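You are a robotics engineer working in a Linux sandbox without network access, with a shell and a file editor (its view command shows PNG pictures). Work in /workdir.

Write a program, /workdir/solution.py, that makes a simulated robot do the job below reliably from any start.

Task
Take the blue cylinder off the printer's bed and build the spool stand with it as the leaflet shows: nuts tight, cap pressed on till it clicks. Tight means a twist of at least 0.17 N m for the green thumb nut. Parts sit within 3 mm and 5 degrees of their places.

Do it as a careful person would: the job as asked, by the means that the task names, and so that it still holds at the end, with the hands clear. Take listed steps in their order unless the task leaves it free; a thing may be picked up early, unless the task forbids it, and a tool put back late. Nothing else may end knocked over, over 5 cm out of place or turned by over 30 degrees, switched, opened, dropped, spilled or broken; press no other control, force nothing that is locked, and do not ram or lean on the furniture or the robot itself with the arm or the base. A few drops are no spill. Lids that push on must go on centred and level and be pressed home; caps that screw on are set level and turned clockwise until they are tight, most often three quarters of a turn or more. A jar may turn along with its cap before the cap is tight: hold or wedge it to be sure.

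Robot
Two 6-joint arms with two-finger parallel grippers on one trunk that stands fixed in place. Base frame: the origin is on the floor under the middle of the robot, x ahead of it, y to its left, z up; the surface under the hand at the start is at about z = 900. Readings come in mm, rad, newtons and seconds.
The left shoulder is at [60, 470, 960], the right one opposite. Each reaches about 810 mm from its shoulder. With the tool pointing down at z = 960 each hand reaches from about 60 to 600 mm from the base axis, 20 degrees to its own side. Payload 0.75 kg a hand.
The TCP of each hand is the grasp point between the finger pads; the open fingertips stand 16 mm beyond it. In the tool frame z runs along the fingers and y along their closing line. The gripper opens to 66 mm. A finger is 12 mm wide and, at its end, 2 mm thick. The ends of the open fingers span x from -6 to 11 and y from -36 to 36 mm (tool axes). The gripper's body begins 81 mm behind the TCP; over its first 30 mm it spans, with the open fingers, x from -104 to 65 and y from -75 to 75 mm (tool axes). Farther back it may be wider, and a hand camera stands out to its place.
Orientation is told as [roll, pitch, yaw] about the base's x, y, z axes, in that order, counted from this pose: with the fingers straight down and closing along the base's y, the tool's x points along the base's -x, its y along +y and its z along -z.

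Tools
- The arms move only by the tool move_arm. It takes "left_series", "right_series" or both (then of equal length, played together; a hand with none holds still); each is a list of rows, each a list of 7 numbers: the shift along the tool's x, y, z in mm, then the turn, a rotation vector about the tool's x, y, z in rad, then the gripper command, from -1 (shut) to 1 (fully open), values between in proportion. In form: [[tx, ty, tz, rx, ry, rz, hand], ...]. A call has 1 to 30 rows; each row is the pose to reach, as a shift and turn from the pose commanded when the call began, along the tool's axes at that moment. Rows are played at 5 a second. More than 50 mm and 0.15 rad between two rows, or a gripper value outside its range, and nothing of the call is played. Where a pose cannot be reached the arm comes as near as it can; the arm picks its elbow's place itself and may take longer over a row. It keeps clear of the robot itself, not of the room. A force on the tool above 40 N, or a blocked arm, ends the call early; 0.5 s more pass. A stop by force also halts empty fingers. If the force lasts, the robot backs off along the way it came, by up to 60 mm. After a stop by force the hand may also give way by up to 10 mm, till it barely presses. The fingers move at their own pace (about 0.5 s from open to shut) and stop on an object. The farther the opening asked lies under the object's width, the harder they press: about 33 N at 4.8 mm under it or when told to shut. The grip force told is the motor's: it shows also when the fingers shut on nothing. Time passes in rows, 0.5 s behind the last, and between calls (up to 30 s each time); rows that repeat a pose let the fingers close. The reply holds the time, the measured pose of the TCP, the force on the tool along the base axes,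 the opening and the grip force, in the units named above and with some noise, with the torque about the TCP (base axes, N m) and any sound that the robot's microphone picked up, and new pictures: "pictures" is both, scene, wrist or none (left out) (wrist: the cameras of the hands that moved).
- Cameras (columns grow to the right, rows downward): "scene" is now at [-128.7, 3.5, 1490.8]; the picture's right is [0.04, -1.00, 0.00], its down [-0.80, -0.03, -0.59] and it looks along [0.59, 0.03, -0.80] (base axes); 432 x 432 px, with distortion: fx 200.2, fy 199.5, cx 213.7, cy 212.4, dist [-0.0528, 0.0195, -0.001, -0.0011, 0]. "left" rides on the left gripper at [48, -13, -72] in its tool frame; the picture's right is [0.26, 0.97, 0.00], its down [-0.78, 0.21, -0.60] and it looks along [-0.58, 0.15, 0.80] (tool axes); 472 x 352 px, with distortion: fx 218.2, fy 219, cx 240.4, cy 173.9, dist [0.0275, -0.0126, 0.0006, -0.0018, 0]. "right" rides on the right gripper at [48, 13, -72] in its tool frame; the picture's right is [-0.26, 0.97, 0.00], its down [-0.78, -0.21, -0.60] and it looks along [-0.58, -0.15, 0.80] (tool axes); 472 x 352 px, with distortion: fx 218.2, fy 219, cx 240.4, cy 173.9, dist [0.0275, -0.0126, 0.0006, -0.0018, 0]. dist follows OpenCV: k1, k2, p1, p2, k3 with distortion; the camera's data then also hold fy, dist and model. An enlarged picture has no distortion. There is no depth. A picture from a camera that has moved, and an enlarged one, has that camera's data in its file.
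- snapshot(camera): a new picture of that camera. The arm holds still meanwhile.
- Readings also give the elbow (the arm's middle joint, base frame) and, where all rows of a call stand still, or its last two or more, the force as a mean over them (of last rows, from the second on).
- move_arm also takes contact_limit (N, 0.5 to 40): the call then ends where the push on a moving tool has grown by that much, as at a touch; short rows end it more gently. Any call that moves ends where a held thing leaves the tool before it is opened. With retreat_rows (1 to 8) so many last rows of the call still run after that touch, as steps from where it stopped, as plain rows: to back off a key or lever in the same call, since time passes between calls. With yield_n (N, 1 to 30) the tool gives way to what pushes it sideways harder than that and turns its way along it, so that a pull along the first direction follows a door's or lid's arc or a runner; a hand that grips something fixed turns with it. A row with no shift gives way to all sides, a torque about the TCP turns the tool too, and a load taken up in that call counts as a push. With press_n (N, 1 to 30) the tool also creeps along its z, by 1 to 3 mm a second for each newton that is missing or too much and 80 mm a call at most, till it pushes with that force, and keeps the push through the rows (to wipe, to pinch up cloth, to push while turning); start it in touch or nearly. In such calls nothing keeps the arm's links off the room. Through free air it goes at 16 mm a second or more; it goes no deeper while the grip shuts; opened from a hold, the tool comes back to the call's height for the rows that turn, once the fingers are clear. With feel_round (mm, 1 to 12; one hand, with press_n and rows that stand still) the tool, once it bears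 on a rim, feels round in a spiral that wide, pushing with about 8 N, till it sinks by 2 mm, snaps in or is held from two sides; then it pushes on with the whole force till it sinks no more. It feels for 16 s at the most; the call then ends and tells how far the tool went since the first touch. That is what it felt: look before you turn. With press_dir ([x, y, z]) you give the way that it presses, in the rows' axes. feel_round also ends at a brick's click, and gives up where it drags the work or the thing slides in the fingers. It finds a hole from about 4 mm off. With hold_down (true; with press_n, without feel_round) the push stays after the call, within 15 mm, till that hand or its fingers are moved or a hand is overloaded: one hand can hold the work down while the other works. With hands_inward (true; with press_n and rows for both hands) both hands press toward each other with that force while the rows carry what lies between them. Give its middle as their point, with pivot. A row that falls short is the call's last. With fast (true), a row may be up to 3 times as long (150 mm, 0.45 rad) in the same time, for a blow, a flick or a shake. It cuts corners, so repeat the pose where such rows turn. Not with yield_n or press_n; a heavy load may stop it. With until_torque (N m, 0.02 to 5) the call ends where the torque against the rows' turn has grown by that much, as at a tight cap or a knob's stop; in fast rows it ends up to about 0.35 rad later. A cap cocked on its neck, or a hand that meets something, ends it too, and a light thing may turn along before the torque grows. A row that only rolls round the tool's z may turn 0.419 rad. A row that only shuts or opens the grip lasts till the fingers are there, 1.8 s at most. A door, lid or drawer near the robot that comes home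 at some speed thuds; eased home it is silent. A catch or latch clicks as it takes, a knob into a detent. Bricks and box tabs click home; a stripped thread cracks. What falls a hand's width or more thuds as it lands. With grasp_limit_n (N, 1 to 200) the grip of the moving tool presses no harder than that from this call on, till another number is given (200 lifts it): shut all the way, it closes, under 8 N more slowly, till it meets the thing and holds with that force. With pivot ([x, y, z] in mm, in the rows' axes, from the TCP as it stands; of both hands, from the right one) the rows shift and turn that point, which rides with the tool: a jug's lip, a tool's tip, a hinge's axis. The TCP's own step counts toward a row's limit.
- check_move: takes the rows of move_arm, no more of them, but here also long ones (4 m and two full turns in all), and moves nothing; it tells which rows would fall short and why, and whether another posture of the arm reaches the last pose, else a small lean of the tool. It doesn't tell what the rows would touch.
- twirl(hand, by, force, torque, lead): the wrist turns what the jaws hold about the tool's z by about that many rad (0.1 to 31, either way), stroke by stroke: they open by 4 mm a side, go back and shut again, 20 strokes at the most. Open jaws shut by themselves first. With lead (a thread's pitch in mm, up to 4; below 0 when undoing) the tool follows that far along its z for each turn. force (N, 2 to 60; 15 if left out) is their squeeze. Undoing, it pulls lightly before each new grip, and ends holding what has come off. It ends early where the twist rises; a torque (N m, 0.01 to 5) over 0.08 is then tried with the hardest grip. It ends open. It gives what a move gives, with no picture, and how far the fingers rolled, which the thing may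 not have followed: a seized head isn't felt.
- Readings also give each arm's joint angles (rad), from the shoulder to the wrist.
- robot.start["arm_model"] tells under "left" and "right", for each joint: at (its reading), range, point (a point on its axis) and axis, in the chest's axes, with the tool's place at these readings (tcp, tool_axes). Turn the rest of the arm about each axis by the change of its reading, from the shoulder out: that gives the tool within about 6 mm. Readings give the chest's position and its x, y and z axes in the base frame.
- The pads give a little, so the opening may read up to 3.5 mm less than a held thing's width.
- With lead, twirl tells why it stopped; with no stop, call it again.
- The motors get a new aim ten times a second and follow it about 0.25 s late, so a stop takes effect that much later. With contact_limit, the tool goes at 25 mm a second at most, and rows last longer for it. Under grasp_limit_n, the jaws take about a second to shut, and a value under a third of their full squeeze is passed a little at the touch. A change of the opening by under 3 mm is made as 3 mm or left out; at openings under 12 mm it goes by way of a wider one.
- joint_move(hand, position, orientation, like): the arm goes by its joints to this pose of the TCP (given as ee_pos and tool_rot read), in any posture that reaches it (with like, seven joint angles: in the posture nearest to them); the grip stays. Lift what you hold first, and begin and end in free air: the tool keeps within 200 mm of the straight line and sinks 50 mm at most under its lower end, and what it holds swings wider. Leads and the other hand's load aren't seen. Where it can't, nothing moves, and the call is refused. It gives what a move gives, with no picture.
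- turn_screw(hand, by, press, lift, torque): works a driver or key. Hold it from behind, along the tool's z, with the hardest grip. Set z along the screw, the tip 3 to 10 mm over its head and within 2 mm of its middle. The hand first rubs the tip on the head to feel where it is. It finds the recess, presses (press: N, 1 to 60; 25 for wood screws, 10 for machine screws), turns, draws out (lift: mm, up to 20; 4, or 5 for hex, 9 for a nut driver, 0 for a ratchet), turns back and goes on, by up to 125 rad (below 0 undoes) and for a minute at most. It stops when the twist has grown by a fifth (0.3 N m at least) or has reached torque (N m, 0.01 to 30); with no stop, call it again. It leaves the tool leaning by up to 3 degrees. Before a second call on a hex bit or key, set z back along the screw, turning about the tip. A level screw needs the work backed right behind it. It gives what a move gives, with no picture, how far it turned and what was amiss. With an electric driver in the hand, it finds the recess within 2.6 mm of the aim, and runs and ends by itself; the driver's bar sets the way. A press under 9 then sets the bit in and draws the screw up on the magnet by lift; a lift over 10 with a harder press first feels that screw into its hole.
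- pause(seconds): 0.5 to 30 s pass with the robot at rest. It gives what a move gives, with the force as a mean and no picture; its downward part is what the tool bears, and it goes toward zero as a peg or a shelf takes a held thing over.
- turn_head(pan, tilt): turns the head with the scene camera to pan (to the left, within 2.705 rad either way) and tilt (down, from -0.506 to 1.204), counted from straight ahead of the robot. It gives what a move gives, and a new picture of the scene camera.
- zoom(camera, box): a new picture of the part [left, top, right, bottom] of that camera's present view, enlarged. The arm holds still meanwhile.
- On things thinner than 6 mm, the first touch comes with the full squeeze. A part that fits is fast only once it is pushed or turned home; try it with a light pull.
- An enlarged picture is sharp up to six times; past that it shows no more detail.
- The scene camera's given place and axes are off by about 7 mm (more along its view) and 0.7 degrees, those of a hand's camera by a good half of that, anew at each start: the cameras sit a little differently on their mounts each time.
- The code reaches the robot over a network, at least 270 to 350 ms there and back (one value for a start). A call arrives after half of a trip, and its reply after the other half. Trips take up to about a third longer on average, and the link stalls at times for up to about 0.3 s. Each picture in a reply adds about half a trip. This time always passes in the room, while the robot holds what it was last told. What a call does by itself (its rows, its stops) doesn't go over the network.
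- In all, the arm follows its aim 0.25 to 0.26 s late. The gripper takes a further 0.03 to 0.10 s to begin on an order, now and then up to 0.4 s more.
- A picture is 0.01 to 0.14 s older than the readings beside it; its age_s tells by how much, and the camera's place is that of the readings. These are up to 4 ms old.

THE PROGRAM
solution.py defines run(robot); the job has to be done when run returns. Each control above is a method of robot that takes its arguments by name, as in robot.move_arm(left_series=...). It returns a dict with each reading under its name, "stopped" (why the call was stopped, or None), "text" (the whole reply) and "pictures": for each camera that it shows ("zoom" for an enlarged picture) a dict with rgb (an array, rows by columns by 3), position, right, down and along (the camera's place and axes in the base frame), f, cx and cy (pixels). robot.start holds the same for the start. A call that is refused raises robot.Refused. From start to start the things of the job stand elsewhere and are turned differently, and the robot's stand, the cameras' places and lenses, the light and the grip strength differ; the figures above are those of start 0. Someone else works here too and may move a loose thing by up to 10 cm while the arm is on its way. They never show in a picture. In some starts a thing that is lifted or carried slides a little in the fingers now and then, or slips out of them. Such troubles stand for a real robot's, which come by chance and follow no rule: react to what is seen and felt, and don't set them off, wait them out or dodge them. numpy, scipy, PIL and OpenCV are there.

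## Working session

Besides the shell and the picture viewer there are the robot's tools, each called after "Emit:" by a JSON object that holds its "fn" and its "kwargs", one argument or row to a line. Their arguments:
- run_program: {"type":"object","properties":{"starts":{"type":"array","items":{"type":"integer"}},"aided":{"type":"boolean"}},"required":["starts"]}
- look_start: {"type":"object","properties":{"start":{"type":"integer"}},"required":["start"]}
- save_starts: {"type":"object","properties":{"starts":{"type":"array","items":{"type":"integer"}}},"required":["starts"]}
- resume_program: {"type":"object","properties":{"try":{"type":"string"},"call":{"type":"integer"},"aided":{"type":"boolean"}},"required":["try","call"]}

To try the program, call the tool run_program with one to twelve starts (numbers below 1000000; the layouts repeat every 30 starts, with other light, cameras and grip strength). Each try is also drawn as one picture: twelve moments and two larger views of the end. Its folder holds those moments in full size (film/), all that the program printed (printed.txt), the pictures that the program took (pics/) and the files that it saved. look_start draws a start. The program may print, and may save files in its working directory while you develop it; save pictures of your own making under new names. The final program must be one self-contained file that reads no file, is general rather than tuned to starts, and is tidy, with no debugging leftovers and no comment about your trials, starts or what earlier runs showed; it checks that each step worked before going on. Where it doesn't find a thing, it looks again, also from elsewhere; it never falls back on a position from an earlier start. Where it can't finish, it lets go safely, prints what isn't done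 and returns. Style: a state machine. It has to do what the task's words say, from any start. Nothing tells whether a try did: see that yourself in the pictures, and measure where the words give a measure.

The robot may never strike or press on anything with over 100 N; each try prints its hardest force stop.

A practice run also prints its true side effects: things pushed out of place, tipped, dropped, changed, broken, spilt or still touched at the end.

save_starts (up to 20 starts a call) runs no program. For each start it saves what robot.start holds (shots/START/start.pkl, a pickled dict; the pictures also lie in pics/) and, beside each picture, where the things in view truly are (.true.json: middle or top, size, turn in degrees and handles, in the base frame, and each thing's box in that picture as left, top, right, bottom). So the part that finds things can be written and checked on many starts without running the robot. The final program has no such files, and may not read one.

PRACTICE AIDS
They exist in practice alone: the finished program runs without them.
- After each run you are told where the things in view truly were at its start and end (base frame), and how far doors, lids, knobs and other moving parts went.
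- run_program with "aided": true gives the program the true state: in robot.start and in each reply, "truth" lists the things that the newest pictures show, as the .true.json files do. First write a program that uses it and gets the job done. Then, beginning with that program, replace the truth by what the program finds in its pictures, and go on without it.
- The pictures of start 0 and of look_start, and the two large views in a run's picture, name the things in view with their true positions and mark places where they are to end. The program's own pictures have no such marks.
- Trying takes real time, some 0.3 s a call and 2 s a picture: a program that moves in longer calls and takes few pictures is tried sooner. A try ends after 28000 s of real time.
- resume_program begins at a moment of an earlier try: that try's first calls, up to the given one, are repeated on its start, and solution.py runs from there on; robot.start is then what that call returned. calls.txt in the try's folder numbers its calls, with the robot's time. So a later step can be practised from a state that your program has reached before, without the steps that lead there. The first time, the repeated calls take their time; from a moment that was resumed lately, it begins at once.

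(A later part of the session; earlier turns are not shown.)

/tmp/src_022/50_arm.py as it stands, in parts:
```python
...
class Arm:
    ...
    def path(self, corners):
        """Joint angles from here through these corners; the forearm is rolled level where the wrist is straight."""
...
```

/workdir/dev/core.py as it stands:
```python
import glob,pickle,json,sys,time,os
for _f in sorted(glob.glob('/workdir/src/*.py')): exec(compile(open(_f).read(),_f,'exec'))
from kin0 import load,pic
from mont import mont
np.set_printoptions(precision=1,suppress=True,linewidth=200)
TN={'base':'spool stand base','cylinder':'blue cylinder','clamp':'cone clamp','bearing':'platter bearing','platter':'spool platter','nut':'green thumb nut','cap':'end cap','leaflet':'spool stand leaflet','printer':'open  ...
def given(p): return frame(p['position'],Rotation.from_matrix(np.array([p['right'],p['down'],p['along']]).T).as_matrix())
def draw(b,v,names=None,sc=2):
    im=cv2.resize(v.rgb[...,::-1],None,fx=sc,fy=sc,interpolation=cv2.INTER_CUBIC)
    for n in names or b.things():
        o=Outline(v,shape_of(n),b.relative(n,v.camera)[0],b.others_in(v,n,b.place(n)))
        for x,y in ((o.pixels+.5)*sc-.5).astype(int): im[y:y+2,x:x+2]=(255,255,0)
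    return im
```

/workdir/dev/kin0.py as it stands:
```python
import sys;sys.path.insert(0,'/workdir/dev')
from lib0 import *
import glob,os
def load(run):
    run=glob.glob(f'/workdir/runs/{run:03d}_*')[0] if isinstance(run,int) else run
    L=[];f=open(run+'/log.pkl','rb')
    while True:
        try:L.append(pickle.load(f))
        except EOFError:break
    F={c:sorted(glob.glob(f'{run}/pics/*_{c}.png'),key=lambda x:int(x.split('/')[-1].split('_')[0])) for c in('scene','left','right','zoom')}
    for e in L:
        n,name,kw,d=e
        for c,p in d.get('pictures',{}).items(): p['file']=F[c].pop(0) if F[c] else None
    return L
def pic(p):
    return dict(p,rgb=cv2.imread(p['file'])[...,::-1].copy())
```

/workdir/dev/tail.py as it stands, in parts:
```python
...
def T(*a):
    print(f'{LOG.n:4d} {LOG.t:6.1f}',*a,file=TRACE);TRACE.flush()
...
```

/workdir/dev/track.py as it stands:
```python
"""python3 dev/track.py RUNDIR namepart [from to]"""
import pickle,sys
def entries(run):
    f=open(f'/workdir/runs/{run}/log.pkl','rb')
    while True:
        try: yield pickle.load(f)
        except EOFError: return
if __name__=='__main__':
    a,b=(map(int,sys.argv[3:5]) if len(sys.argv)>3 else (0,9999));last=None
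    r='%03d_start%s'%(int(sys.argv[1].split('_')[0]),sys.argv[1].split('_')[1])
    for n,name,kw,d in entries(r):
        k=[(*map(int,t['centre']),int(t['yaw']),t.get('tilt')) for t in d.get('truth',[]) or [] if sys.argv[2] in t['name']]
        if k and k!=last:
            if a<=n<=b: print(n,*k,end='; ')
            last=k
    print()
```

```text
truly, at the start (base frame, mm): spool stand base middle [445.0, 70.0, 931.0], turned -88.0 degrees; blue cylinder middle [696.0, -283.0, 1061.0], turned -37.0 degrees; cone clamp middle [461.0, -206.0, 925.0], turned -142.0 degrees; platter bearing middle [312.0, -114.0, 906.0], turned 179.0 degrees; spool platter middle [440.0, 232.0, 926.0], turned -88.0 degrees; green thumb nut middle [343.0, 90.0, 907.0], turned 43.0 degrees; green thumb nut middle [537.0, -53.0, 907.0], turned -154.0 degrees; end cap middle [321.0, 278.0, 910.0], turned 117.0 degrees; open glue pot middle [570.0, 35.0, 909.0], turned -90.0 degrees; foam glue dabber middle [615.0, -25.0, 925.0]; sponge middle [635.0, 145.0, 916.0]; sanding block middle [605.0, 290.0, 915.0], turned -32.0 degrees
truly, at the end (base frame, mm): spool stand base middle [444.0, 70.0, 931.0], turned -88.0 degrees; blue cylinder middle [444.0, 69.0, 982.0], turned -155.0 degrees; cone clamp middle [444.0, 69.0, 939.0], turned -88.0 degrees; platter bearing middle [444.0, 69.0, 970.0], turned -173.0 degrees; spool platter middle [384.0, 261.0, 926.0], turned -86.0 degrees; green thumb nut middle [442.0, 132.0, 959.0], turned 37.0 degrees; green thumb nut middle [447.0, 8.0, 959.0], turned 178.0 degrees; end cap middle [378.0, 599.0, 10.0], turned -160.0 degrees; support scrap middle [546.0, -629.0, 905.0], turned 30.0 degrees; memory stick middle [600.0, -658.0, 930.0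], turned -90.0 degrees; memory stick middle [600.0, -692.0, 930.0], turned -90.0 degrees; stick rack middle [600.0, -675.0, 907.0], turned -90.0 degrees; printer purge button middle [669.0, -585.0, 1052.0], slid to -0.0 (shut 0.0, open 2.0); printer stop button middle [669.0, -585.0, 1024.0], slid to -0.0 (shut 0.0, open 2.0); printer heat button middle [669.0, -553.0, 1052.0], slid to -0.0 (shut 0.0, open 2.0); printer bed out button middle [669.0, -553.0, 1024.0], slid to -0.0 (shut 0.0, open 2.0)
truly, parts that move: printer purge button slides from 0 (shut) to 2 (open) mm: -0 at the start, -0 to -0 on the way, -0 at the end; printer stop button slides from 0 (shut) to 2 (open) mm: -0 at the start, -0 to -0 on the way, -0 at the end; printer heat button slides from 0 (shut) to 2 (open) mm: -0 at the start, -0 to -0 on the way, -0 at the end; printer bed out button slides from 0 (shut) to 2 (open) mm: -0 at the start, -0 to -0 on the way, -0 at the end; printer print button slides from 0 (shut) to 2 (open) mm: -0 at the start, -0 to -0 on the way, -0 at the end; printer home button slides from 0 (shut) to 2 (open) mm: -0 at the start, -0 to -0 on the way, -0 at the end; laptop lid turns from 0 (shut) to 135 (open) degrees: 123 at the start, 123 to 123 on the way, 123 at the end; cable chain slides from 0 (shut) to 52 (open) mm: 0 at the start, 0 to 0 on the way, 0 at the end
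DROP cylinder 1110 (443, -271, 923, 97) [43] cylinder in the ring: x
DROP nut 1015 (402, 119, 921, 0) (537, -53, 907, 0) [118] first nut tight: x
[123] first nut tight: the part is not on the stand
[155] second nut tight: the part is no longer where it was
DROP nut 1018 (442, 132, 959, 0) (461, -46, 907, 0) [170] second nut tight: x
[175] second nut tight: the part is not on the stand
DROP bearing 1129 (368, -42, 906, 0) [217] bearing on the shaft: x
DROP platter 1135 (346, 245, 940, 18) [265] platter on the shaft: x
The platter is nowhere to be seen.
Not done: platter on the shaft, cap pressed on
SKIP platter on the shaft
[326] cap pressed on: the fingers did not close on the part
DROP cap 1059 (378, 599, 10, 180) [349] cap pressed on: x
The cap is nowhere to be seen.
Not done: cap pressed on
END [('cap', 10, 180)]
calls 397 cpu 99 real 1056

start 20: the program ran to its end; ended at 601 s after 324 calls; force stops 0; side effects: none; picture: runs/023_start20/film.png
truly, at the start (base frame, mm): spool stand base middle [397.0, 143.0, 931.0], turned -80.0 degrees; blue cylinder middle [757.0, -162.0, 1061.0], turned -104.0 degrees; cone clamp middle [519.0, -105.0, 925.0], turned -83.0 degrees; platter bearing middle [356.0, -24.0, 906.0], turned -90.0 degrees; spool platter middle [398.0, 351.0, 926.0], turned -95.0 degrees; green thumb nut middle [269.0, 51.0, 907.0], turned 108.0 degrees; green thumb nut middle [327.0, -94.0, 907.0], turned -109.0 degrees; end cap middle [298.0, 326.0, 910.0], turned -64.0 degrees; open glue pot middle [570.0, 135.0, 909.0], turned -90.0 degrees; foam glue dabber middle [615.0, 75.0, 925.0]; sponge middle [635.0, 245.0, 916.0]; sanding block middle [605.0, 390.0, 915.0], turned -32.0 degrees; cable chain middle [705.0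, -113.0, 1229.0], slid to 0.0 (shut 0.0, open 52.0)
truly, at the end (base frame, mm): spool stand base middle [397.0, 142.0, 931.0], turned -80.0 degrees; blue cylinder middle [397.0, 142.0, 982.0], turned -75.0 degrees; cone clamp middle [397.0, 143.0, 939.0], turned -80.0 degrees; platter bearing middle [397.0, 142.0, 970.0], turned -134.0 degrees; spool platter middle [397.0, 142.0, 1002.0], turned -119.0 degrees; green thumb nut middle [386.0, 203.0, 959.0], turned 136.0 degrees; green thumb nut middle [408.0, 81.0, 959.0], turned -108.0 degrees; end cap middle [397.0, 142.0, 1046.0], turned -86.0 degrees; support scrap middle [546.0, -529.0, 905.0], turned 30.0 degrees; memory stick middle [600.0, -592.0, 930.0], turned -90.0 degrees; memory stick middle [600.0, -558.0, 930.0], turned -90.0 degrees; stick rack middle [600.0, -575.0, 907.0], turned -90.0 degrees; printer purge button middle [669.0, -485.0, 1052.0], slid to -0.0 (shut 0.0, open 2.0); printer stop button middle [669.0, -485.0, 1024.0], slid to -0.0 (shut 0.0, open 2.0)
truly, parts that move: cable chain slides from 0 (shut) to 52 (open) mm: 0 at the start, 0 to 0 on the way, 0 at the end; printer purge button slides from 0 (shut) to 2 (open) mm: -0 at the start, -0 to -0 on the way, -0 at the end; printer stop button slides from 0 (shut) to 2 (open) mm: -0 at the start, -0 to -0 on the way, -0 at the end; laptop lid turns from 0 (shut) to 135 (open) degrees: 123 at the start, 123 to 123 on the way, 123 at the end; print bed slides from 0 (shut) to 150 (open) mm: 150 at the start, 150 to 150 on the way, 150 at the end; printer gantry slides from 0 (shut) to 162 (open) mm: 0 at the start, 0 to 0 on the way, 0 at the end; printer print button slides from 0 (shut) to 2 (open) mm: -0 at the start, -0 to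 -0 on the way, -0 at the end; printer home button slides from 0 (shut) to 2 (open) mm: -0 at the start, -0 to -0 on the way, -0 at the end
[92] first nut tight: the part is no longer where it was
DROP nut 1061 (267, 78, 907, 0) (327, -94, 907, 0) [107] first nut tight: x
DROP nut 1017 (386, 204, 959, 0) (313, -112, 907, 0) [152] second nut tight: x
DROP bearing 1125 (323, 31, 906, 0) [194] bearing on the shaft: x
DROP platter 1073 (366, 346, 926, 0) [237] platter on the shaft: x
DROP cap 1032 (258, 344, 910, 0) [282] cap pressed on: x
The spool stand is built.
END []
calls 324 cpu 64 real 818

start 25: the program ran to its end; ended at 584 s after 317 calls; force stops 0; side effects: none; picture: runs/023_start25/film.png
truly, at the start (base frame, mm): spool stand base middle [426.0, -109.0, 931.0], turned -93.0 degrees; blue cylinder middle [778.0, -386.0, 1061.0], turned 86.0 degrees; cone clamp middle [497.0, -395.0, 925.0], turned -129.0 degrees; platter bearing middle [554.0, -249.0, 906.0], turned 17.0 degrees; spool platter middle [518.0, 119.0, 926.0], turned 92.0 degrees; green thumb nut middle [390.0, 124.0, 907.0], turned 8.0 degrees; green thumb nut middle [364.0, -277.0, 907.0], turned 29.0 degrees; end cap middle [547.0, -103.0, 910.0], turned 136.0 degrees; spool stand leaflet middle [449.0, 407.0, 1033.0], turned -91.0 degrees; open glue pot middle [620.0, -115.0, 909.0], turned -90.0 degrees
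truly, at the end (base frame, mm): spool stand base middle [426.0, -109.0, 931.0], turned -93.0 degrees; blue cylinder middle [426.0, -110.0, 982.0], turned 123.0 degrees; cone clamp middle [426.0, -109.0, 939.0], turned -93.0 degrees; spool platter middle [426.0, -110.0, 1002.0], turned 69.0 degrees; green thumb nut middle [429.0, -47.0, 959.0], turned -62.0 degrees; green thumb nut middle [422.0, -171.0, 959.0], turned 36.0 degrees
truly, parts that move: laptop lid turns from 0 (shut) to 135 (open) degrees: 123 at the start, 123 to 123 on the way, 123 at the end; cable chain slides from 0 (shut) to 52 (open) mm: 0 at the start, 0 to 0 on the way, 0 at the end; print bed slides from 0 (shut) to 150 (open) mm: 150 at the start, 150 to 150 on the way, 150 at the end; printer gantry slides from 0 (shut) to 162 (open) mm: 0 at the start, 0 to 0 on the way, 0 at the end; print head slides from 0 (shut) to 100 (open) mm: 0 at the start, 0 to 0 on the way, 0 at the end; printer home button slides from 0 (shut) to 2 (open) mm: -0 at the start, -0 to -0 on the way, -0 at the end; printer bed out button slides from 0 (shut) to 2 (open) mm: -0 at the start, -0 to -0 on the way, -0 at the end; printer stop button slides from 0 (shut) to 2 (open) mm: -0 at the start, -0 to -0 on the way, -0 at the end
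DROP nut 1017 (390, 124, 907, 0) (344, -285, 907, 0) [91] first nut tight: x
DROP nut 1010 (385, 146, 907, 0) (422, -171, 959, 0) [136] second nut tight: x
DROP bearing 1125 (384, -255, 906, 180) [180] bearing on the shaft: x
DROP platter 1058 (434, 102, 926, 0) [227] platter on the shaft: x
DROP cap 1122 (497, -90, 921, 90) [270] cap pressed on: x
The cap is nowhere to be seen.
Not done: cap pressed on
END [('bearing', 970, 180), ('cap', 921, 90)]
calls 317 cpu 71 real 823
```

```bash
cd /workdir
for a in "28 284 292" "29 186 193" "29 272 279" "1 196 203"; do set -- $a; echo == $1; awk -v a=$2 -v b=$3 '$1>=a && $1<=b' runs/023_start$1/trace.txt | grep -v "see . base\|see . cylinder ok\|see . nut . ok\|STATE choose\|SETBACK" | sed 's/dq\[[^]]*\]//' | cut -c1-130; done
cd dev; cat > slides.py <<'E'
import sys,glob,os,numpy as np
from scipy.spatial.transform import Rotation as R
from track import entries
TN={'cylinder':'blue cylinder','clamp':'cone clamp','bearing':'platter bearing','platter':'spool platter','nut':'green thumb nut','cap':'end cap'}
for r in sorted(sum((glob.glob(f'/workdir/runs/{a}_start*') for a in sys.argv[1:]),[])):
    r=os.path.basename(r);out=[];last=None
    for n,name,kw,d in entries(r):
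        if name=='state': state=kw['state'];kind=kw['steps'][kw['step']]['kind']
        if name!='move_arm' or state not in('take','bring','fit'): continue
        side='left' if 'left_series' in kw else 'right'
        if d.get('stopped') and 'left the tool' in d['stopped']: out.append(f'OUT:{kind}@{state}{n}');last=None;continue
        if kw[side+'_series'][-1][6]>-.99 or d[side+'_opening']<10: last=None;continue
        p=np.array(d[side+'_ee_pos']);M=R.from_euler('xyz',d[side+'_tool_rot']).as_matrix()@np.diag([-1,1,-1])
        ts=[t for t in d['truth'] if t['name']==TN[kind]]
        if not ts: continue
        t=min(ts,key=lambda t:np.linalg.norm(p-t['centre']));loc=M.T@(t['centre']-p)
        if last is not None and np.linalg.norm(loc-last)>(4 if state!='bring' else 9): out.append(f'{kind}@{state}{n}:{(loc-last).round().astype(int)}')
        last=loc
    print(r[1:],*out)
E
python3 slides.py 019 020 022 023
```

```text
== 28
 284  568.6 STATE take platter on the shaft left platter cost2.7 lean0.40 h42 hd8 sw0.00 real757
 285  574.7   go l [ 421.6  237.5 1001.5] miss[-1.2 -2.2  1.8]  F[-3  1 -1] Tz-0.02 o65.5
 286  574.7   see l platter ok q0.88 s0.80 c19 e[-2.3 -3.7 -0.1] tilt0/0
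 287  577.6   go l [437.6 238.7 961.4] miss[-0.4  1.4 -1. ]  F[ 2 -1  6] Tz0.07 o65.5
 288  577.6   see l platter ok q0.87 s0.79 c18 e[-2.1 -3.6 -0.1] tilt0/0
 289  579.5   go l [446.4 239.3 941.2] miss[-0.9  0.7 -0.3]  F[ 0 -2  4] Tz0.08 o65.5
 290  581.0   grip l 0 -> 47.7 32.8
 291  583.8    TEXT stopped in row 6 (left hand): the held thing left the tool
 291  583.8 STATE recover platter on the shaft  real774
 292  585.2   grip l 10.0 -> 10.1 0.1
== 29
 186  354.0   go l [276.5 -66.4 975.1] miss[-0.6 -0.6  2.3]  F[ 0 -1  4] Tz0.01 o66.0
 187  354.0   see l bearing ok q0.95 s1.00 c13 e[-3.9 -3.2 -0.1] tilt0/0
 188  356.4   go l [287.1 -88.2 938. ] miss[ 1.5  1.  -0.1]  F[-6 13 -1] Tz0.04 o66.0
 189  356.4   see l bearing ok q0.93 s1.00 c14 e[-4.  -2.8 -0.1] tilt0/0
 190  358.3   go l [291.4 -98.6 919.1] miss[-0.2  0.1  0.7]  F[-4 15  0] Tz0.01 o66.0
 191  360.3   grip l 0 -> 54.2 32.9
 192  362.8    TEXT stopped in row 6 (left hand): the held thing left the tool
 192  362.8 STATE recover bearing on the shaft  real524
 193  364.2   grip l 10.0 -> 10.0 0.1
== 29
 272  503.8   go l [396.6 208.3 959.5] miss[ 0.1 -1.  -1. ]  F[ 0 -1  5] Tz0.11 o66.0
 273  503.8   see l platter ok q0.76 s0.76 c18 e[-1.7 -4.7 -0.7] tilt1/0
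 274  505.7   go l [406.7 202.4 941. ] miss[ 0.2  0.  -0.7]  F[-8  7  0] Tz0.09 o66.0
 275  507.6   grip l 0 -> 49.1 33.1
 276  509.5   go l [408.6 202.  975.7] miss[-0.4 -0.7 -3.7]  F[-1 -1 -9] Tz-0.05 o49.1
 277  509.5   see l platter ok q0.79 s0.76 c19 e[-1.9 -4.  -0.8] tilt0/0
 277  509.5 STATE bring platter on the shaft  real695
 278  513.9    TEXT stopped in row 11 (left hand): the held thing left the tool
 278  513.9 STATE recover platter on the shaft  real700
 279  515.5   grip l 10.0 -> 10.0 0.2
== 1
 196  370.4   go l [304.9 -74.  975. ] miss[ 0.9  3.1 -2.2]  F[-5 11 -1] Tz-0.01 o65.5
 197  370.4   see l bearing ok q0.95 s1.00 c12 e[ 0.7  0.  -0. ] tilt0/0
 198  372.9   go l [315.1 -95.2 938.3] miss[ 0.8  0.2 -1.4]  F[-5 12  0] Tz-0.04 o65.5
 199  372.9   see l bearing ok q0.92 s1.00 c11 e[ 1.1  0.1 -0. ] tilt0/0
 200  374.8   go l [ 320.2 -105.6  919.8] miss[-0.1 -0.  -0.3]  F[-7 14  0] Tz0.08 o65.5
 201  376.2   grip l 0 -> 54.2 32.6
 202  379.0    TEXT stopped in row 6 (left hand): the held thing left the tool
 202  379.0 STATE recover bearing on the shaft  real553
 203  381.1   grip l 10.0 -> 9.9 0.0
19_start0 platter@bring288:[ 9 -3 -7]
19_start1 clamp@bring69:[ -3   6 -14]
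19_start12 cylinder@fit47:[ 1  0 -5] clamp@take63:[ 9  4 17] clamp@bring65:[6 4 7]
19_start21
19_start3 cylinder@bring39:[-6 -2 -8] clamp@fit65:[ 1 -4  0] cap@bring361:[18  5  9]
19_start7 clamp@bring61:[ -5   6 -11] cap@bring323:[-9 -7 -3]
20_start10
20_start11 cylinder@take39:[-5  2 23]
20_start13 clamp@bring62:[ -3  13 -20]
20_start14 clamp@bring60:[ 6 -4  6]
20_start15
20_start16
20_start2 cylinder@bring39:[ 0 -5 -8]
20_start4
20_start5
20_start6 OUT:clamp@bring62
20_start8
20_start9
22_start11 OUT:clamp@bring64 clamp@take82:[3 6 6] clamp@fit94:[4 2 4]
22_start15 cylinder@take39:[8 1 3]
22_start16 nut@bring172:[ -7   2 -10]
22_start17 clamp@bring65:[ 17 -21  19] clamp@bring66:[ 3 10  3] cap@bring330:[7 5 5]
22_start18 cylinder@take39:[ 0  1 -5]
22_start19 clamp@bring61:[ -1 -13  15]
22_start2 clamp@bring64:[7 0 7] OUT:platter@bring317
22_start22 clamp@bring64:[13 -9  6] clamp@bring65:[5 8 2]
22_start23
22_start24 platter@bring328:[-6 -5 -6] cap@bring352:[ -8  -8 -10]
22_start4
22_start6 OUT:platter@bring341
23_start0
23_start1 clamp@bring78:[ -3   7 -12] OUT:bearing@take202
23_start20
23_start25 nut@bring154:[8 1 5]
23_start26 clamp@take67:[ 9 -3 17] clamp@bring69:[ 0 -8 11]
23_start27 clamp@bring63:[-11   1 -12] clamp@fit68:[1 4 1]
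23_start28 cylinder@bring41:[  2 -11  -3] OUT:platter@take291
23_start29 clamp@take63:[ 3 -2  2] clamp@bring65:[  8  20 -16] OUT:bearing@take192 OUT:platter@bring278 cap@bring346:[-4 -2 -8]
23_start3 clamp@fit106:[ 0 -4  0] nut@bring236:[ 14 -17  14] nut@bring344:[ 0 10 -5]
23_start5 nut@bring191:[  4 -21  16]
23_start7 clamp@bring113:[ -5   8 -10]
23_start8
```

```bash
cd /workdir && for a in "28 76 125" "8 265 300" "25 270 317"; do set -- $a; echo == $1; awk -v a=$2 -v b=$3 '$1>=a && $1<=b' runs/023_start$1/trace.txt | grep -v "see . base\|see . cylinder ok\|STATE choose\|SETBACK\|grip" | sed 's/miss.*//' | cut -c1-100 | tr -s ' ' | tr '\n' ';'; echo; done; cat dev/zooms.py dev/tfall.py
```

```text
== 28
 76 156.5 DROP clamp 7 [ 385.3 -66.1 1076.9] [(362, -60, 933, 7)]; 76 156.5 STATE recover clamp on the studs real228; 78 160.2 go r [ 384.4 -96.5 1117. ] ; 79 166.0 go r [ 264.5 -660.5 1116.7] ; 80 167.0 STATE search clamp on the studs real236; 83 167.0 see s clamp ok q0.85 s0.82 c32 e[-1.6 -4.3 -2.4] tilt7/7; 96 167.0 see s clamp ok q0.83 s0.84 c31 e[-3. -4.1 -1. ] tilt7/7; 98 200.3 go r [ 248.1 -467.4 1075.5] ; 100 204.6 go r [ 420.1 -466.8 1075.5] ; 102 208.7 go r [ 262.5 -344.5 1075.5] ; 104 213.7 go r [ 426.5 -328.5 1075.5] ; 106 217.8 go r [ 281.9 -209. 1075.5] ; 108 222.3 go r [ 438.6 -192.7 1075.5] ; 110 229.2 go r [ 264.5 -660.5 1116.7] ; 112 234.8 go l [ 291.5 116.2 1075.5] ; 114 239.8 go l [ 446.5 102.1 1075.5] ; 116 245.5 go l [ 275.2 260.8 1095.5] ; 118 250.6 go l [ 434. 243.6 1095.5] ; 120 256.0 go l [ 254. 399. 1095.5] ; 122 261.1 go l [ 383.5 396.2 1095.5] ; 123 261.1 STATE finish clamp on the studs real380; 124 269.5 go l [ -74.1 176.9 1092.5] ; 125 270.6 STATE take first nut tight left nut a cost1.9 lean0.40 h20 hd0 sw0.00 real389;
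== 8
 265 526.8 DROP platter 6 [ 327.5 225.5 1135.2] [(346, 245, 940, 18)]; 265 526.8 STATE recover platter on the shaft real721; 267 530.5 go l [ 301.6 233.1 1177.5] ; 268 535.0 go l [ -74.1 176.9 1092.5] ; 269 536.1 STATE search platter on the shaft real731; 284 536.1 see s platter ok q0.72 s0.68 c21 e[ 8.2 5.9 -13.1] tilt17/18; 286 557.3 go r [ 248.1 -467.4 1075.5] ; 288 561.7 go r [ 420.1 -466.8 1075.5] ; 290 566.1 go r [ 262.5 -344.5 1075.5] ; 292 570.7 go r [ 426.5 -328.5 1075.5] ; 294 575.2 go r [ 281.9 -209. 1075.5] ; 296 579.3 go r [ 438.6 -192.7 1075.5] ; 298 586.2 go r [ 264.5 -660.5 1116.7] ; 300 591.9 go l [ 291.5 116.2 1075.5] ;
== 25
 270 492.4 DROP cap 3 [ 457.5 -129.5 1122.7] [(497, -90, 921, 90)]; 270 492.4 STATE recover cap pressed on real703; 272 495.9 go r [ 458.2 -161.3 1161.4] ; 273 502.6 go r [ 264.5 -660.5 1116.7] ; 274 503.6 STATE search cap pressed on real712; 290 521.2 go r [ 248.1 -467.4 1075.5] ; 292 525.2 go r [ 420.1 -466.8 1075.5] ; 294 529.0 go r [ 262.5 -344.5 1075.5] ; 296 533.0 go r [ 426.5 -328.5 1075.5] ; 298 537.1 go r [ 281.9 -209. 1075.5] ; 300 541.1 go r [ 438.6 -192.7 1075.5] ; 302 547.7 go r [ 264.5 -660.5 1116.7] ; 304 553.3 go l [ 291.5 116.2 1075.5] ; 306 557.3 go l [ 446.5 102.1 1075.5] ; 308 562.8 go l [ 275.2 260.8 1095.5] ; 310 566.3 go l [ 399.8 264.4 1095.5] ; 312 570.9 go l [ 254. 399. 1095.5] ; 314 575.0 go l [ 422.5 387.3 1095.5] ; 315 575.0 STATE finish cap pressed on real817; 316 582.8 go l [ -74.1 176.9 1092.5] ; 317 583.8 zero {'left': array([-2., -3., 1., 20., 6., 34.]), 'right': array([-10., -9., 11., ;
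import sys,cv2,numpy as np
sys.path.insert(0,'/workdir/dev')
from kin0 import load
import os
run='/workdir/runs/%03d_start%s'%(int(sys.argv[1].split('_')[0]),sys.argv[1].split('_')[1])
L=load(run);ims=[]
for c in map(int,sys.argv[2:]):
    e=[e for e in L if e[0]==c and e[1]=='zoom'][0]
    im=cv2.imread(e[3]['pictures']['zoom']['file']);sc=float(os.environ.get('SC',1))
    im=cv2.resize(im,(int(640*sc),int(640*sc*im.shape[0]/im.shape[1])),interpolation=cv2.INTER_AREA)
    cv2.putText(im,str(c),(5,20),0,.7,(0,255,255),2);ims.append(im)
h=max(i.shape[0] for i in ims);ims=[np.pad(i,((0,h-i.shape[0]),(0,0),(0,0))) for i in ims]
cols=int(os.environ.get('COLS',2))
while len(ims)%cols: ims.append(ims[0]*0)
cv2.imwrite('/tmp/m.png',np.vstack([np.hstack(ims[i:i+cols]) for i in range(0,len(ims),cols)]))
"""python3 tfall.py RUN name call... : astray discovery in logged views"""
from rep import *
from track import entries
V=views(sys.argv[1]);name=sys.argv[2].replace('_',' ');ims=[]
import core
old=core.fit_shape
def spy(view,shape,guess,spread,others=()):
    f=old(view,shape,guess,spread,others);w=CAM@f.pose
    if f.quality>.45: print(f'     tilt {np.degrees(tilt_of(CAM@guess)):.0f}->{np.degrees(tilt_of(w)):.0f} q{f.quality:.2f} s{f.share:.2f} c{f.contrast:.0f}',carry(w,shape.middle).round())
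    return f
if os.environ.get('V'): core.fit_shape=spy
for n in map(int,sys.argv[3:]):
    b,v=restore(*V[n]);t=time.time();CAM=b.pose(v.camera)
    ok=b.discover([v],name,BENCH.region,TABLE_Z,True)
    print(n,v.camera[0],ok,(carry(b.pose(name),shape_of(name).middle),round(np.degrees(tilt_of(b.pose(name))))) if ok else '',f'{time.time()-t:.1f}s')
    im=draw(b,v,[name] if ok else ['base'],1);cv2.putText(im,str(n),(2,14),0,.5,(0,255,255));ims.append(im)
mont(ims,'/tmp/m.png',min(len(ims),int(os.environ.get('COLS',3))))
```

```bash
cd /workdir/dev && cat > zz.py <<'E'
"""python3 zz.py RUN:call ... -> /tmp/m.png"""
import sys,cv2,numpy as np,os
from kin0 import load
ims=[];C={};W=int(os.environ.get('W',400))
for a in sys.argv[1:]:
    r,cs=a.split(':');run='/workdir/runs/%03d_start%s'%(int(r.split('_')[0]),r.split('_')[1])
    L=C.setdefault(run,None) or load(run);C[run]=L
    for c in map(int,cs.split(',')):
        e=[e for e in L if e[0]==c and e[1]=='zoom'][0]
        im=cv2.imread(e[3]['pictures']['zoom']['file'])
        im=cv2.resize(im,(W,int(W*im.shape[0]/im.shape[1])),interpolation=cv2.INTER_AREA)
        cv2.putText(im,f'{r}:{c}',(5,16),0,.5,(0,255,255),1);ims.append(im)
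h=max(i.shape[0] for i in ims);ims=[np.pad(i,((0,h-i.shape[0]),(0,0),(0,0))) for i in ims]
cols=min(len(ims),int(os.environ.get('COLS',3)))
while len(ims)%cols: ims.append(ims[0]*0)
cv2.imwrite('/tmp/m.png',np.vstack([np.hstack(ims[i:i+cols]) for i in range(0,len(ims),cols)]))
E
python3 zz.py 23_28:82,84 23_8:270,285 23_25:276,301 23_26:304 23_29:334 23_5:128
```

```text
(no output)
```

View /tmp/m.png

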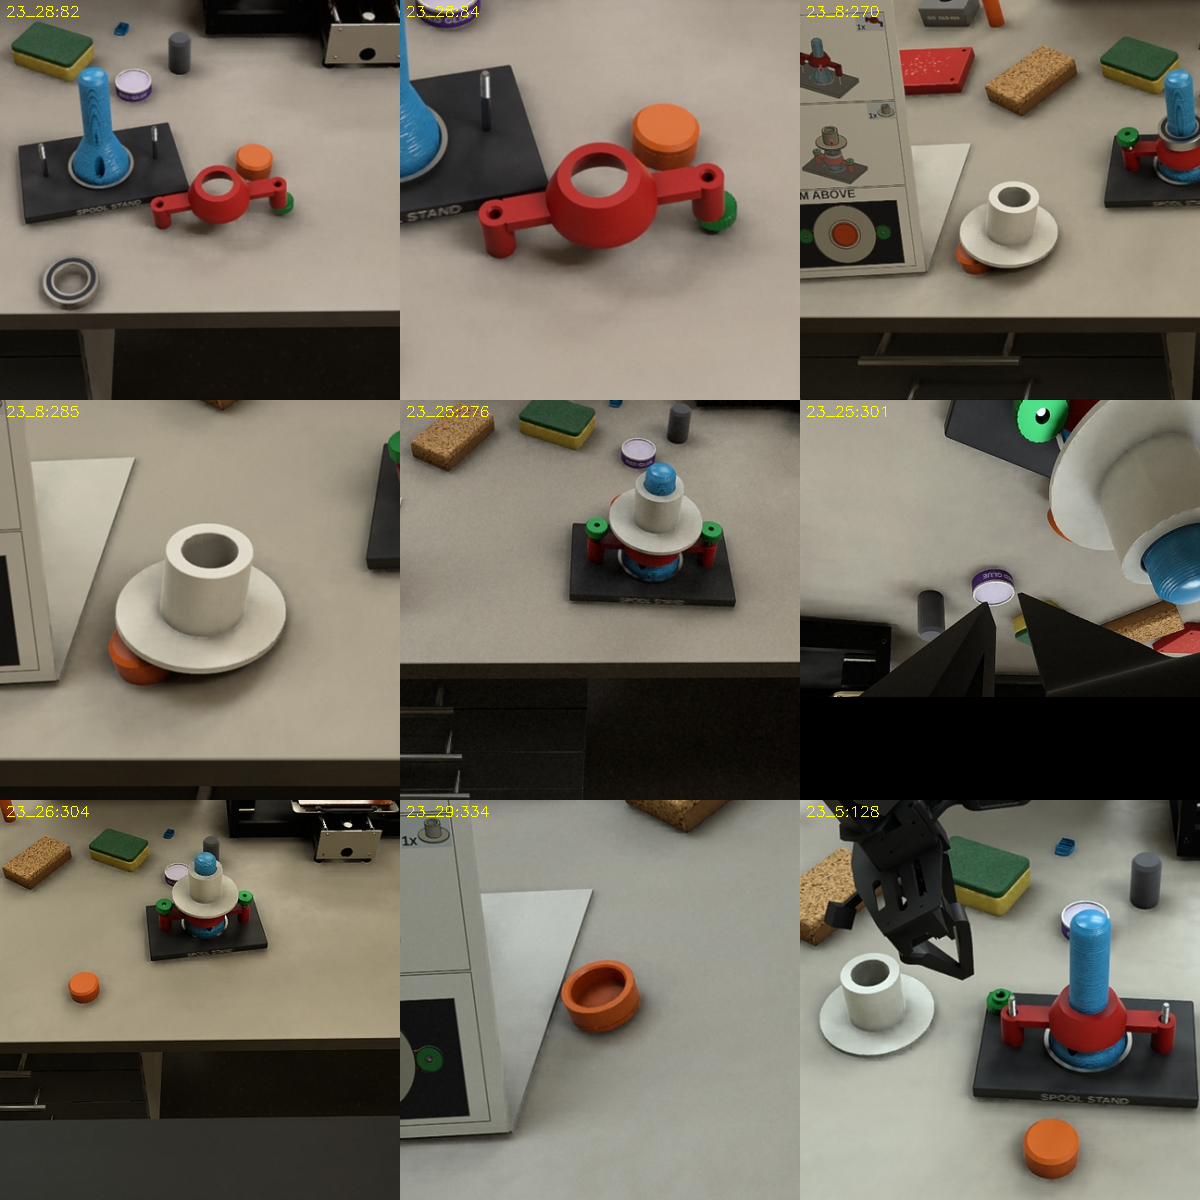

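```bash
cd /workdir/dev && for a in "5 122 200" "3 135 306" "29 326 345"; do set -- $a; echo == $1; awk -v a=$2 -v b=$3 '$1>=a && $1<=b' ../runs/023_start$1/trace.txt | grep "nut\|cap" | grep -v "STATE choose\|STATE recover" | sed 's/real.*//; s/first nut tight//; s/second nut tight//; s/sw0.00//; s/the part is//' | awk '{$2="";print}' | cut -c1-80 | tr -s ' ' | tr '\n' ';'; echo; done
```

```text
== 5
122 see s nut a NO q0.41 s0.89 c34 e[-32.5 -16.4 38.4] tilt0/180;122 see s nut a ok q0.49 s0.92 c37 e[-32.5 -16.4 38.4] tilt0/180;122 STATE take left nut a cost3.5 lean0.40 h20 hd5;124 see l nut a NO q0.08 s0.76 c14 e[-32. -7.6 33.7] tilt7/180;124 see l nut a NO q0.07 s0.78 c4 e[-32. -7.6 33.7] tilt7/180;126 see s nut a ok q0.72 s0.71 c41 e[ 3. -4.3 0.6] tilt178/180;128 see s nut a ok q0.71 s0.75 c39 e[ 2.6 -4.5 1.1] tilt178/180;133 STATE take left nut a cost26.1 lean2.45 h-1 hd8;135 see l nut a NO q0.58 s0.85 c18 e[ 2.6 -4.5 1.1] tilt178/180;135 see l nut a NO q0.36 s0.69 c15 e[ 2.6 -4.5 1.1] tilt178/180;137 see l nut a ok q0.77 s0.59 c19 e[ 0.9 -5.3 -5.6] tilt3/180;139 see l nut a ok q0.66 s0.95 c15 e[-1.1 -6.9 -5.5] tilt179/180;141 see l nut a NO q0.49 s1.00 c10 e[-1.1 -6.9 -5.5] tilt179/180;141 see l nut a NO q0.47 s1.00 c12 e[-1.1 -6.9 -5.5] tilt179/180;142 see s nut a ok q0.65 s0.73 c29 e[ 0.9 -3.6 -0.4] tilt9/180;143 see s nut a ok q0.67 s0.73 c29 e[ 0.7 -3.8 -0.5] tilt10/180;147 STATE take left nut a cost13.8 lean0.55 h20 hd13;149 see l nut a NO q0.31 s0.80 c15 e[ 0.7 -3.8 -0.5] tilt10/180;149 see l nut a NO q0.49 s0.63 c14 e[ 0.7 -3.8 -0.5] tilt10/180;151 see s nut a ok q0.75 s0.66 c37 e[ 1.9 -3.5 0.8] tilt179/180;153 see s nut a ok q0.68 s0.75 c34 e[ 1.8 -3.6 1. ] tilt178/180;158 STATE take left nut a cost28.5 lean2.45 h-1 hd8;160 see l nut a NO q0.58 s0.92 c17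 e[ 1.8 -3.6 1. ] tilt178/180;160 see l nut a ok q0.98 s0.70 c12 e[ 1.8 -3.6 1. ] tilt178/180;162 see l nut a ok q0.79 s1.00 c6 e[-0.8 -6.3 -4.6] tilt180/180;168 see l nut a ok q0.66 s0.89 c10 e[-0.4 -6. -4.5] tilt178/180;168 STATE bring;168 STATE set_aside;173 see l nut a NO q0.58 s0.89 c10 e[ 4.8 -8.4 -2.8] tilt90/92;173 see l nut a ok q0.61 s0.84 c14 e[ 4.8 -8.4 -2.8] tilt90/92;176 STATE search;181 see s nut a ok q0.89 s1.00 c37 e[ 1.4 -1. -0.1] tilt86/90;182 see s nut a ok q0.97 s0.87 c35 e[ 1.4 -0.7 -0.5] tilt89/90;182 STATE take right nut a cost10.8 lean1.15 h15 hd0;184 see r nut a ok q0.75 s0.98 c29 e[ 2.5 0.2 -2. ] tilt89/90;186 see r nut a ok q0.78 s0.98 c24 e[ 2.2 0.6 -1.6] tilt89/90;190 see r nut a ok q0.71 s0.81 c36 e[1.9 0.5 0.1] tilt88/90;190 STATE bring;191 STATE fit;193 see r nut a ok q0.67 s0.81 c22 e[ 2. -1.4 -0.9] tilt0/2;193 see s nut a NO q0.00 s0.00 c0 e[ 2. -1.4 -0.9] tilt0/2;193 see r nut a NO q0.57 s0.82 c24 e[ 2. -1.4 -0.9] tilt0/2;193 see s nut a NO q0.00 s0.00 c0 e[ 2. -1.4 -0.9] tilt0/2;198 see r nut a ok q0.75 s0.64 c16 e[ 1.9 -3. -0.6] tilt0/1;198 see s nut a NO q0.00 s0.00 c0 e[ 1.9 -3. -0.6] tilt0/1;198 see r nut a ok q0.71 s0.64 c17 e[ 1.9 -3. -0.6] tilt0/1;198 see s nut a NO q0.00 s0.00 c0 e[ 1.9 -3. -0.6] tilt0/1;
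== 3
135 see s nut b NO q0.26 s0.85 c15 e[34.6 15.9 38.4] tilt0/0;135 see s nut b NO q0.13 s0.79 c17 e[34.6 15.9 38.4] tilt0/0;135 see s nut b NO q0.00 s0.88 c0 e[33.6 15.9 81.5] tilt1/0;135 see s nut b NO q0.18 s0.83 c24 e[33.6 15.9 81.5] tilt1/0;135 STATE search;138 see s nut b ok q0.99 s0.91 c35 e[-6.8 4.3 1.1] tilt178/180;139 see s nut b ok q0.91 s0.92 c34 e[-8.1 4.3 1.7] tilt177/180;140 STATE take right nut b cost6.8 lean2.45 h-1 hd23;143 see r nut b NO q0.29 s1.00 c22 e[-8.1 4.3 1.7] tilt177/180;143 see r nut b NO q0.35 s1.00 c24 e[-8.1 4.3 1.7] tilt177/180;145 see s nut b ok q0.94 s0.56 c32 e[-7.1 4.2 1. ] tilt177/180;147 see r nut b ok q0.86 s0.79 c34 e[-5.1 1.4 -1.9] tilt3/180;152 STATE take right nut b cost3.8 lean0.40 h20 hd2;154 see r nut b ok q0.64 s0.79 c21 e[-6.8 1.5 -2.3] tilt2/180;156 see r nut b NO q0.59 s0.86 c18 e[-6.8 1.5 -2.3] tilt2/180;156 see r nut b NO q0.59 s0.86 c18 e[-6.8 1.5 -2.3] tilt2/180;158 see r nut b ok q0.90 s0.89 c31 e[-5.5 1.8 0.3] tilt179/180;160 see r nut b ok q0.91 s0.88 c29 e[-5.8 1.7 0.9] tilt180/180;165 STATE take right nut b cost8.3 lean2.45 h-1 hd24;168 see r nut b ok q0.76 s1.00 c21 e[-5. 1.9 0.8] tilt179/180;170 see r nut b NO q0.41 s1.00 c29 e[-5. 1.9 0.8] tilt179/180;170 see r nut b NO q0.40 s1.00 c29 e[-5. 1.9 0.8] tilt179/180;176 STATE search;179 see s nut b ok q0.99 s0.91 c35 e[-6.8 4.4 1. ] tilt178/180;180 see s nut b ok q0.92 s0.92 c34 e[-8. 4.4 1.7] tilt177/180;181 STATE take right nut b cost7.9 lean2.45 h-1 hd0;184 see r nut b ok q0.79 s1.00 c23 e[-5.3 2.3 0.5] tilt176/180;186 see r nut b NO q0.47 s1.00 c29 e[-5.3 2.3 0.5] tilt176/180;186 see r nut b NO q0.47 s1.00 c29 e[-5.3 2.3 0.5] tilt176/180;192 STATE search;195 see s nut b ok q0.99 s0.91 c35 e[-6.6 4.3 1. ] tilt178/180;196 see s nut b ok q0.94 s0.92 c34 e[-7.7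 4.3 1.5] tilt177/180;197 STATE take right nut b cost8.9 lean2.45 h-1 hd20;199 see r nut b NO q0.36 s1.00 c42 e[-7.7 4.3 1.5] tilt177/180;199 see r nut b NO q0.49 s1.00 c42 e[-7.7 4.3 1.5] tilt177/180;201 see s nut b ok q0.94 s0.91 c27 e[-7.6 4.4 1.6] tilt177/180;203 see s nut b ok q0.94 s0.91 c28 e[-8. 4.4 1.8] tilt177/180;205 see r nut b ok q0.63 s1.00 c31 e[-3.2 4. -4.1] tilt177/180;211 see r nut b NO q0.35 s0.86 c37 e[-2.3 2.8 -5.3] tilt177/180;211 see r nut b ok q0.67 s0.86 c38 e[-2.3 2.8 -5.3] tilt177/180;211 STATE bring;211 STATE set_aside;216 see r nut b ok q0.65 s0.85 c48 e[-4. 2.7 -0.9] tilt90/113;219 STATE search;225 see s nut b ok q0.99 s0.79 c33 e[-5.4 4. 0.4] tilt44/44;226 see s nut b ok q1.00 s0.79 c31 e[-6.4 3.7 1.4] tilt43/44;226 STATE take right nut b cost5.1 lean0.70 h19 hd0;229 see r nut b ok q0.82 s0.89 c27 e[-4.7 3.9 0.9] tilt41/44;231 see r nut b ok q0.78 s0.95 c24 e[-4.8 4.8 0.4] tilt41/44;235 see r nut b NO q0.21 s0.86 c8 e[-4.5 4.7 0. ] tilt41/44;235 see r nut b NO q0.36 s0.73 c39 e[-4.5 4.7 0. ] tilt41/44;235 see r nut b ok q0.62 s0.90 c25 e[ -6.4 8.4 -13.8] tilt66/44;235 STATE bring;237 STATE fit;239 see r nut b NO q0.60 s0.93 c23 e[ 7.3 -6.9 -3.6] tilt0/22;239 see s nut b NO q0.00 s0.00 c0 e[ 7.3 -6.9 -3.6] tilt0/22;239 see r nut b ok q0.71 s0.93 c22 e[ 7.3 -6.9 -3.6] tilt0/22;239 see s nut b NO q0.14 s0.47 c29 e[ 7.3 -6.9 -3.6] tilt0/22;242 see r nut b ok q0.62 s0.92 c16 e[10.1 -5.3 -4.5] tilt1/16;242 see s nut b NO q0.00 s0.18 c0 e[10.1 -5.3 -4.5] tilt1/16;242 see r nut b ok q0.80 s0.79 c24 e[10.1 -5.3 -4.5] tilt1/16;242 see s nut b NO q0.00 s0.00 c0 e[10.1 -5.3 -4.5] tilt1/16;245 see r nut b ok q0.65 s0.93 c16 e[10.1 -5.2 -4.2] tilt1/16;245 see s nut b NO q0.00 s0.19 c0 e[10.1 -5.2 -4.2] tilt1/16;245 see r nut b NO q0.46 s0.84 c16 e[10.1 -5.2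 -4.2] tilt1/16;245 see s nut b NO q0.00 s0.00 c0 e[10.1 -5.2 -4.2] tilt1/16;252 STATE check;254 see s nut b NO q0.26 s0.85 c15 e[16.4 -7.2 32.5] tilt0/90;254 see r nut b NO q0.18 s0.92 c24 e[16.4 -7.2 32.5] tilt0/90;254 see s nut b NO q0.33 s0.16 c19 e[16.4 -7.2 32.5] tilt0/90;254 see r nut b NO q0.26 s0.81 c26 e[16.4 -7.2 32.5] tilt0/90;254 see s nut b NO q0.25 s0.85 c15 e[15.9 -6.9 30. ] tilt0/90;254 see r nut b NO q0.19 s0.95 c24 e[15.9 -6.9 30. ] tilt0/90;254 see s nut b NO q0.30 s0.28 c9 e[15.9 -6.9 30. ] tilt0/90;254 see r nut b NO q0.21 s0.91 c25 e[15.9 -6.9 30. ] tilt0/90;259 STATE search;262 see s nut b ok q0.82 s0.90 c16 e[-3.9 4.2 -1.9] tilt89/90;263 see s nut b ok q0.84 s0.89 c15 e[-3.9 4.4 -1.9] tilt89/90;263 STATE take left nut b cost12.3 lean0.70 h19 hd0;265 see l nut b ok q0.61 s0.92 c14 e[-6.2 5.1 1. ] tilt90/90;267 see l nut b NO q0.56 s0.95 c17 e[-6.2 5.1 1. ] tilt90/90;267 see l nut b NO q0.56 s0.95 c17 e[-6.2 5.1 1. ] tilt90/90;269 see l nut b ok q0.60 s0.95 c16 e[-5.5 4.3 0.4] tilt92/90;271 see l nut b ok q0.69 s0.50 c28 e[-4.6 2.6 -1.6] tilt4/0;275 STATE take left nut b cost12.2 lean0.70 h19 hd2;277 see l nut b ok q0.64 s0.88 c18 e[-2.9 3.4 -0.9] tilt4/0;279 see l nut b ok q0.65 s0.95 c16 e[-3.4 4.1 -0.5] tilt3/0;285 see l nut b ok q0.79 s0.92 c21 e[-3.5 3.7 -0.6] tilt2/1;285 STATE bring;286 STATE fit;288 see l nut b ok q0.84 s0.92 c36 e[-3.6 3.8 -1.1] tilt1/3;288 see s nut b NO q0.00 s0.00 c0 e[-3.6 3.8 -1.1] tilt1/3;288 see l nut b ok q0.84 s0.92 c36 e[-3.6 3.8 -1.1] tilt1/3;288 see s nut b NO q0.00 s0.00 c0 e[-3.6 3.8 -1.1] tilt1/3;292 see l nut b ok q0.83 s0.92 c32 e[-3.3 3.6 -0.4] tilt1/2;292 see s nut b NO q0.00 s0.00 c0 e[-3.3 3.6 -0.4] tilt1/2;292 see l nut b ok q0.84 s0.92 c33 e[-3.3 3.6 -0.4] tilt1/2;292 see s nut b NO q0.00 s0.00 c0 e[-3.3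 3.6 -0.4] tilt1/2;298 STATE check;300 see s nut b ok q0.76 s0.50 c24 e[-4.2 4. 0.1] tilt0/0;300 see l nut b ok q0.88 s0.93 c24 e[-4.2 4.1 0.2] tilt0/0;302 STATE take right nut a cost2.1 lean0.40 h20 hd3;304 see r nut a NO q0.00 s0.79 c0 e[ 96.6 -163.4 -51.5] tilt0/0;304 see r nut a NO q0.00 s0.79 c0 e[ 96.6 -163.4 -51.5] tilt0/0;
== 29
326 DROP cap 4 [ 268.2 249.4 1080.7] [(387, 303, 910, 180)];330 STATE search cap pressed on;333 see s cap ok q0.94 s1.00 c26 e[ 2.3 -3.1 -2.6] tilt179/180;334 see s cap ok q1.00 s1.00 c24 e[ 4.5 -2.1 -2.3] tilt1/180;334 STATE take cap pressed on left cap cost16.7 lean0.90 h16 hd24;337 see l cap ok q0.75 s1.00 c24 e[-0.3 -1.9 1.1] tilt3/180;339 see l cap ok q0.67 s1.00 c22 e[-0.3 -1.2 0.9] tilt3/180;345 see l cap ok q0.65 s0.94 c25 e[-0.7 -1.7 -0.2] tilt1/180;345 STATE bring cap pressed on;
```

```bash
cd /workdir/dev && SC=0.85 COLS=3 python3 rep.py 23_3 170:nut_b 186:nut_b 199:nut_b 231:nut_b 267:nut_b 235:nut_b && cp /tmp/m.png /tmp/m1.png && SC=0.85 COLS=3 python3 rep.py 23_29 337:cap 339:cap 345:cap && python3 -c "
import cv2,numpy as np
a,b=cv2.imread('/tmp/m1.png'),cv2.imread('/tmp/m.png');cv2.imwrite('/tmp/m.png',np.vstack([a,b]))"
```

```text
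170 nut b False 0.41 1.0 28.9 [ 548.9 -289.2  915.3]
186 nut b False 0.47 1.0 28.7 [ 548.3 -288.6  915. ]
199 nut b False 0.36 1.0 41.9 [ 546.  -286.4  916. ]
231 nut b True 0.78 0.95 24.0 [279.1  -8.8 904.8]
267 nut b False 0.56 0.95 17.1 [393.4 -45.5 928. ]
235 nut b False 0.16 0.84 10.6 [279.5  -8.9 941.4]
337 cap True 0.75 1.0 23.7 [386.5 300.6 900.6]
339 cap True 0.67 1.0 21.7 [386.6 301.4 900.4]
345 cap True 0.64 0.94 24.7 [386.2 300.2 936.4]
```

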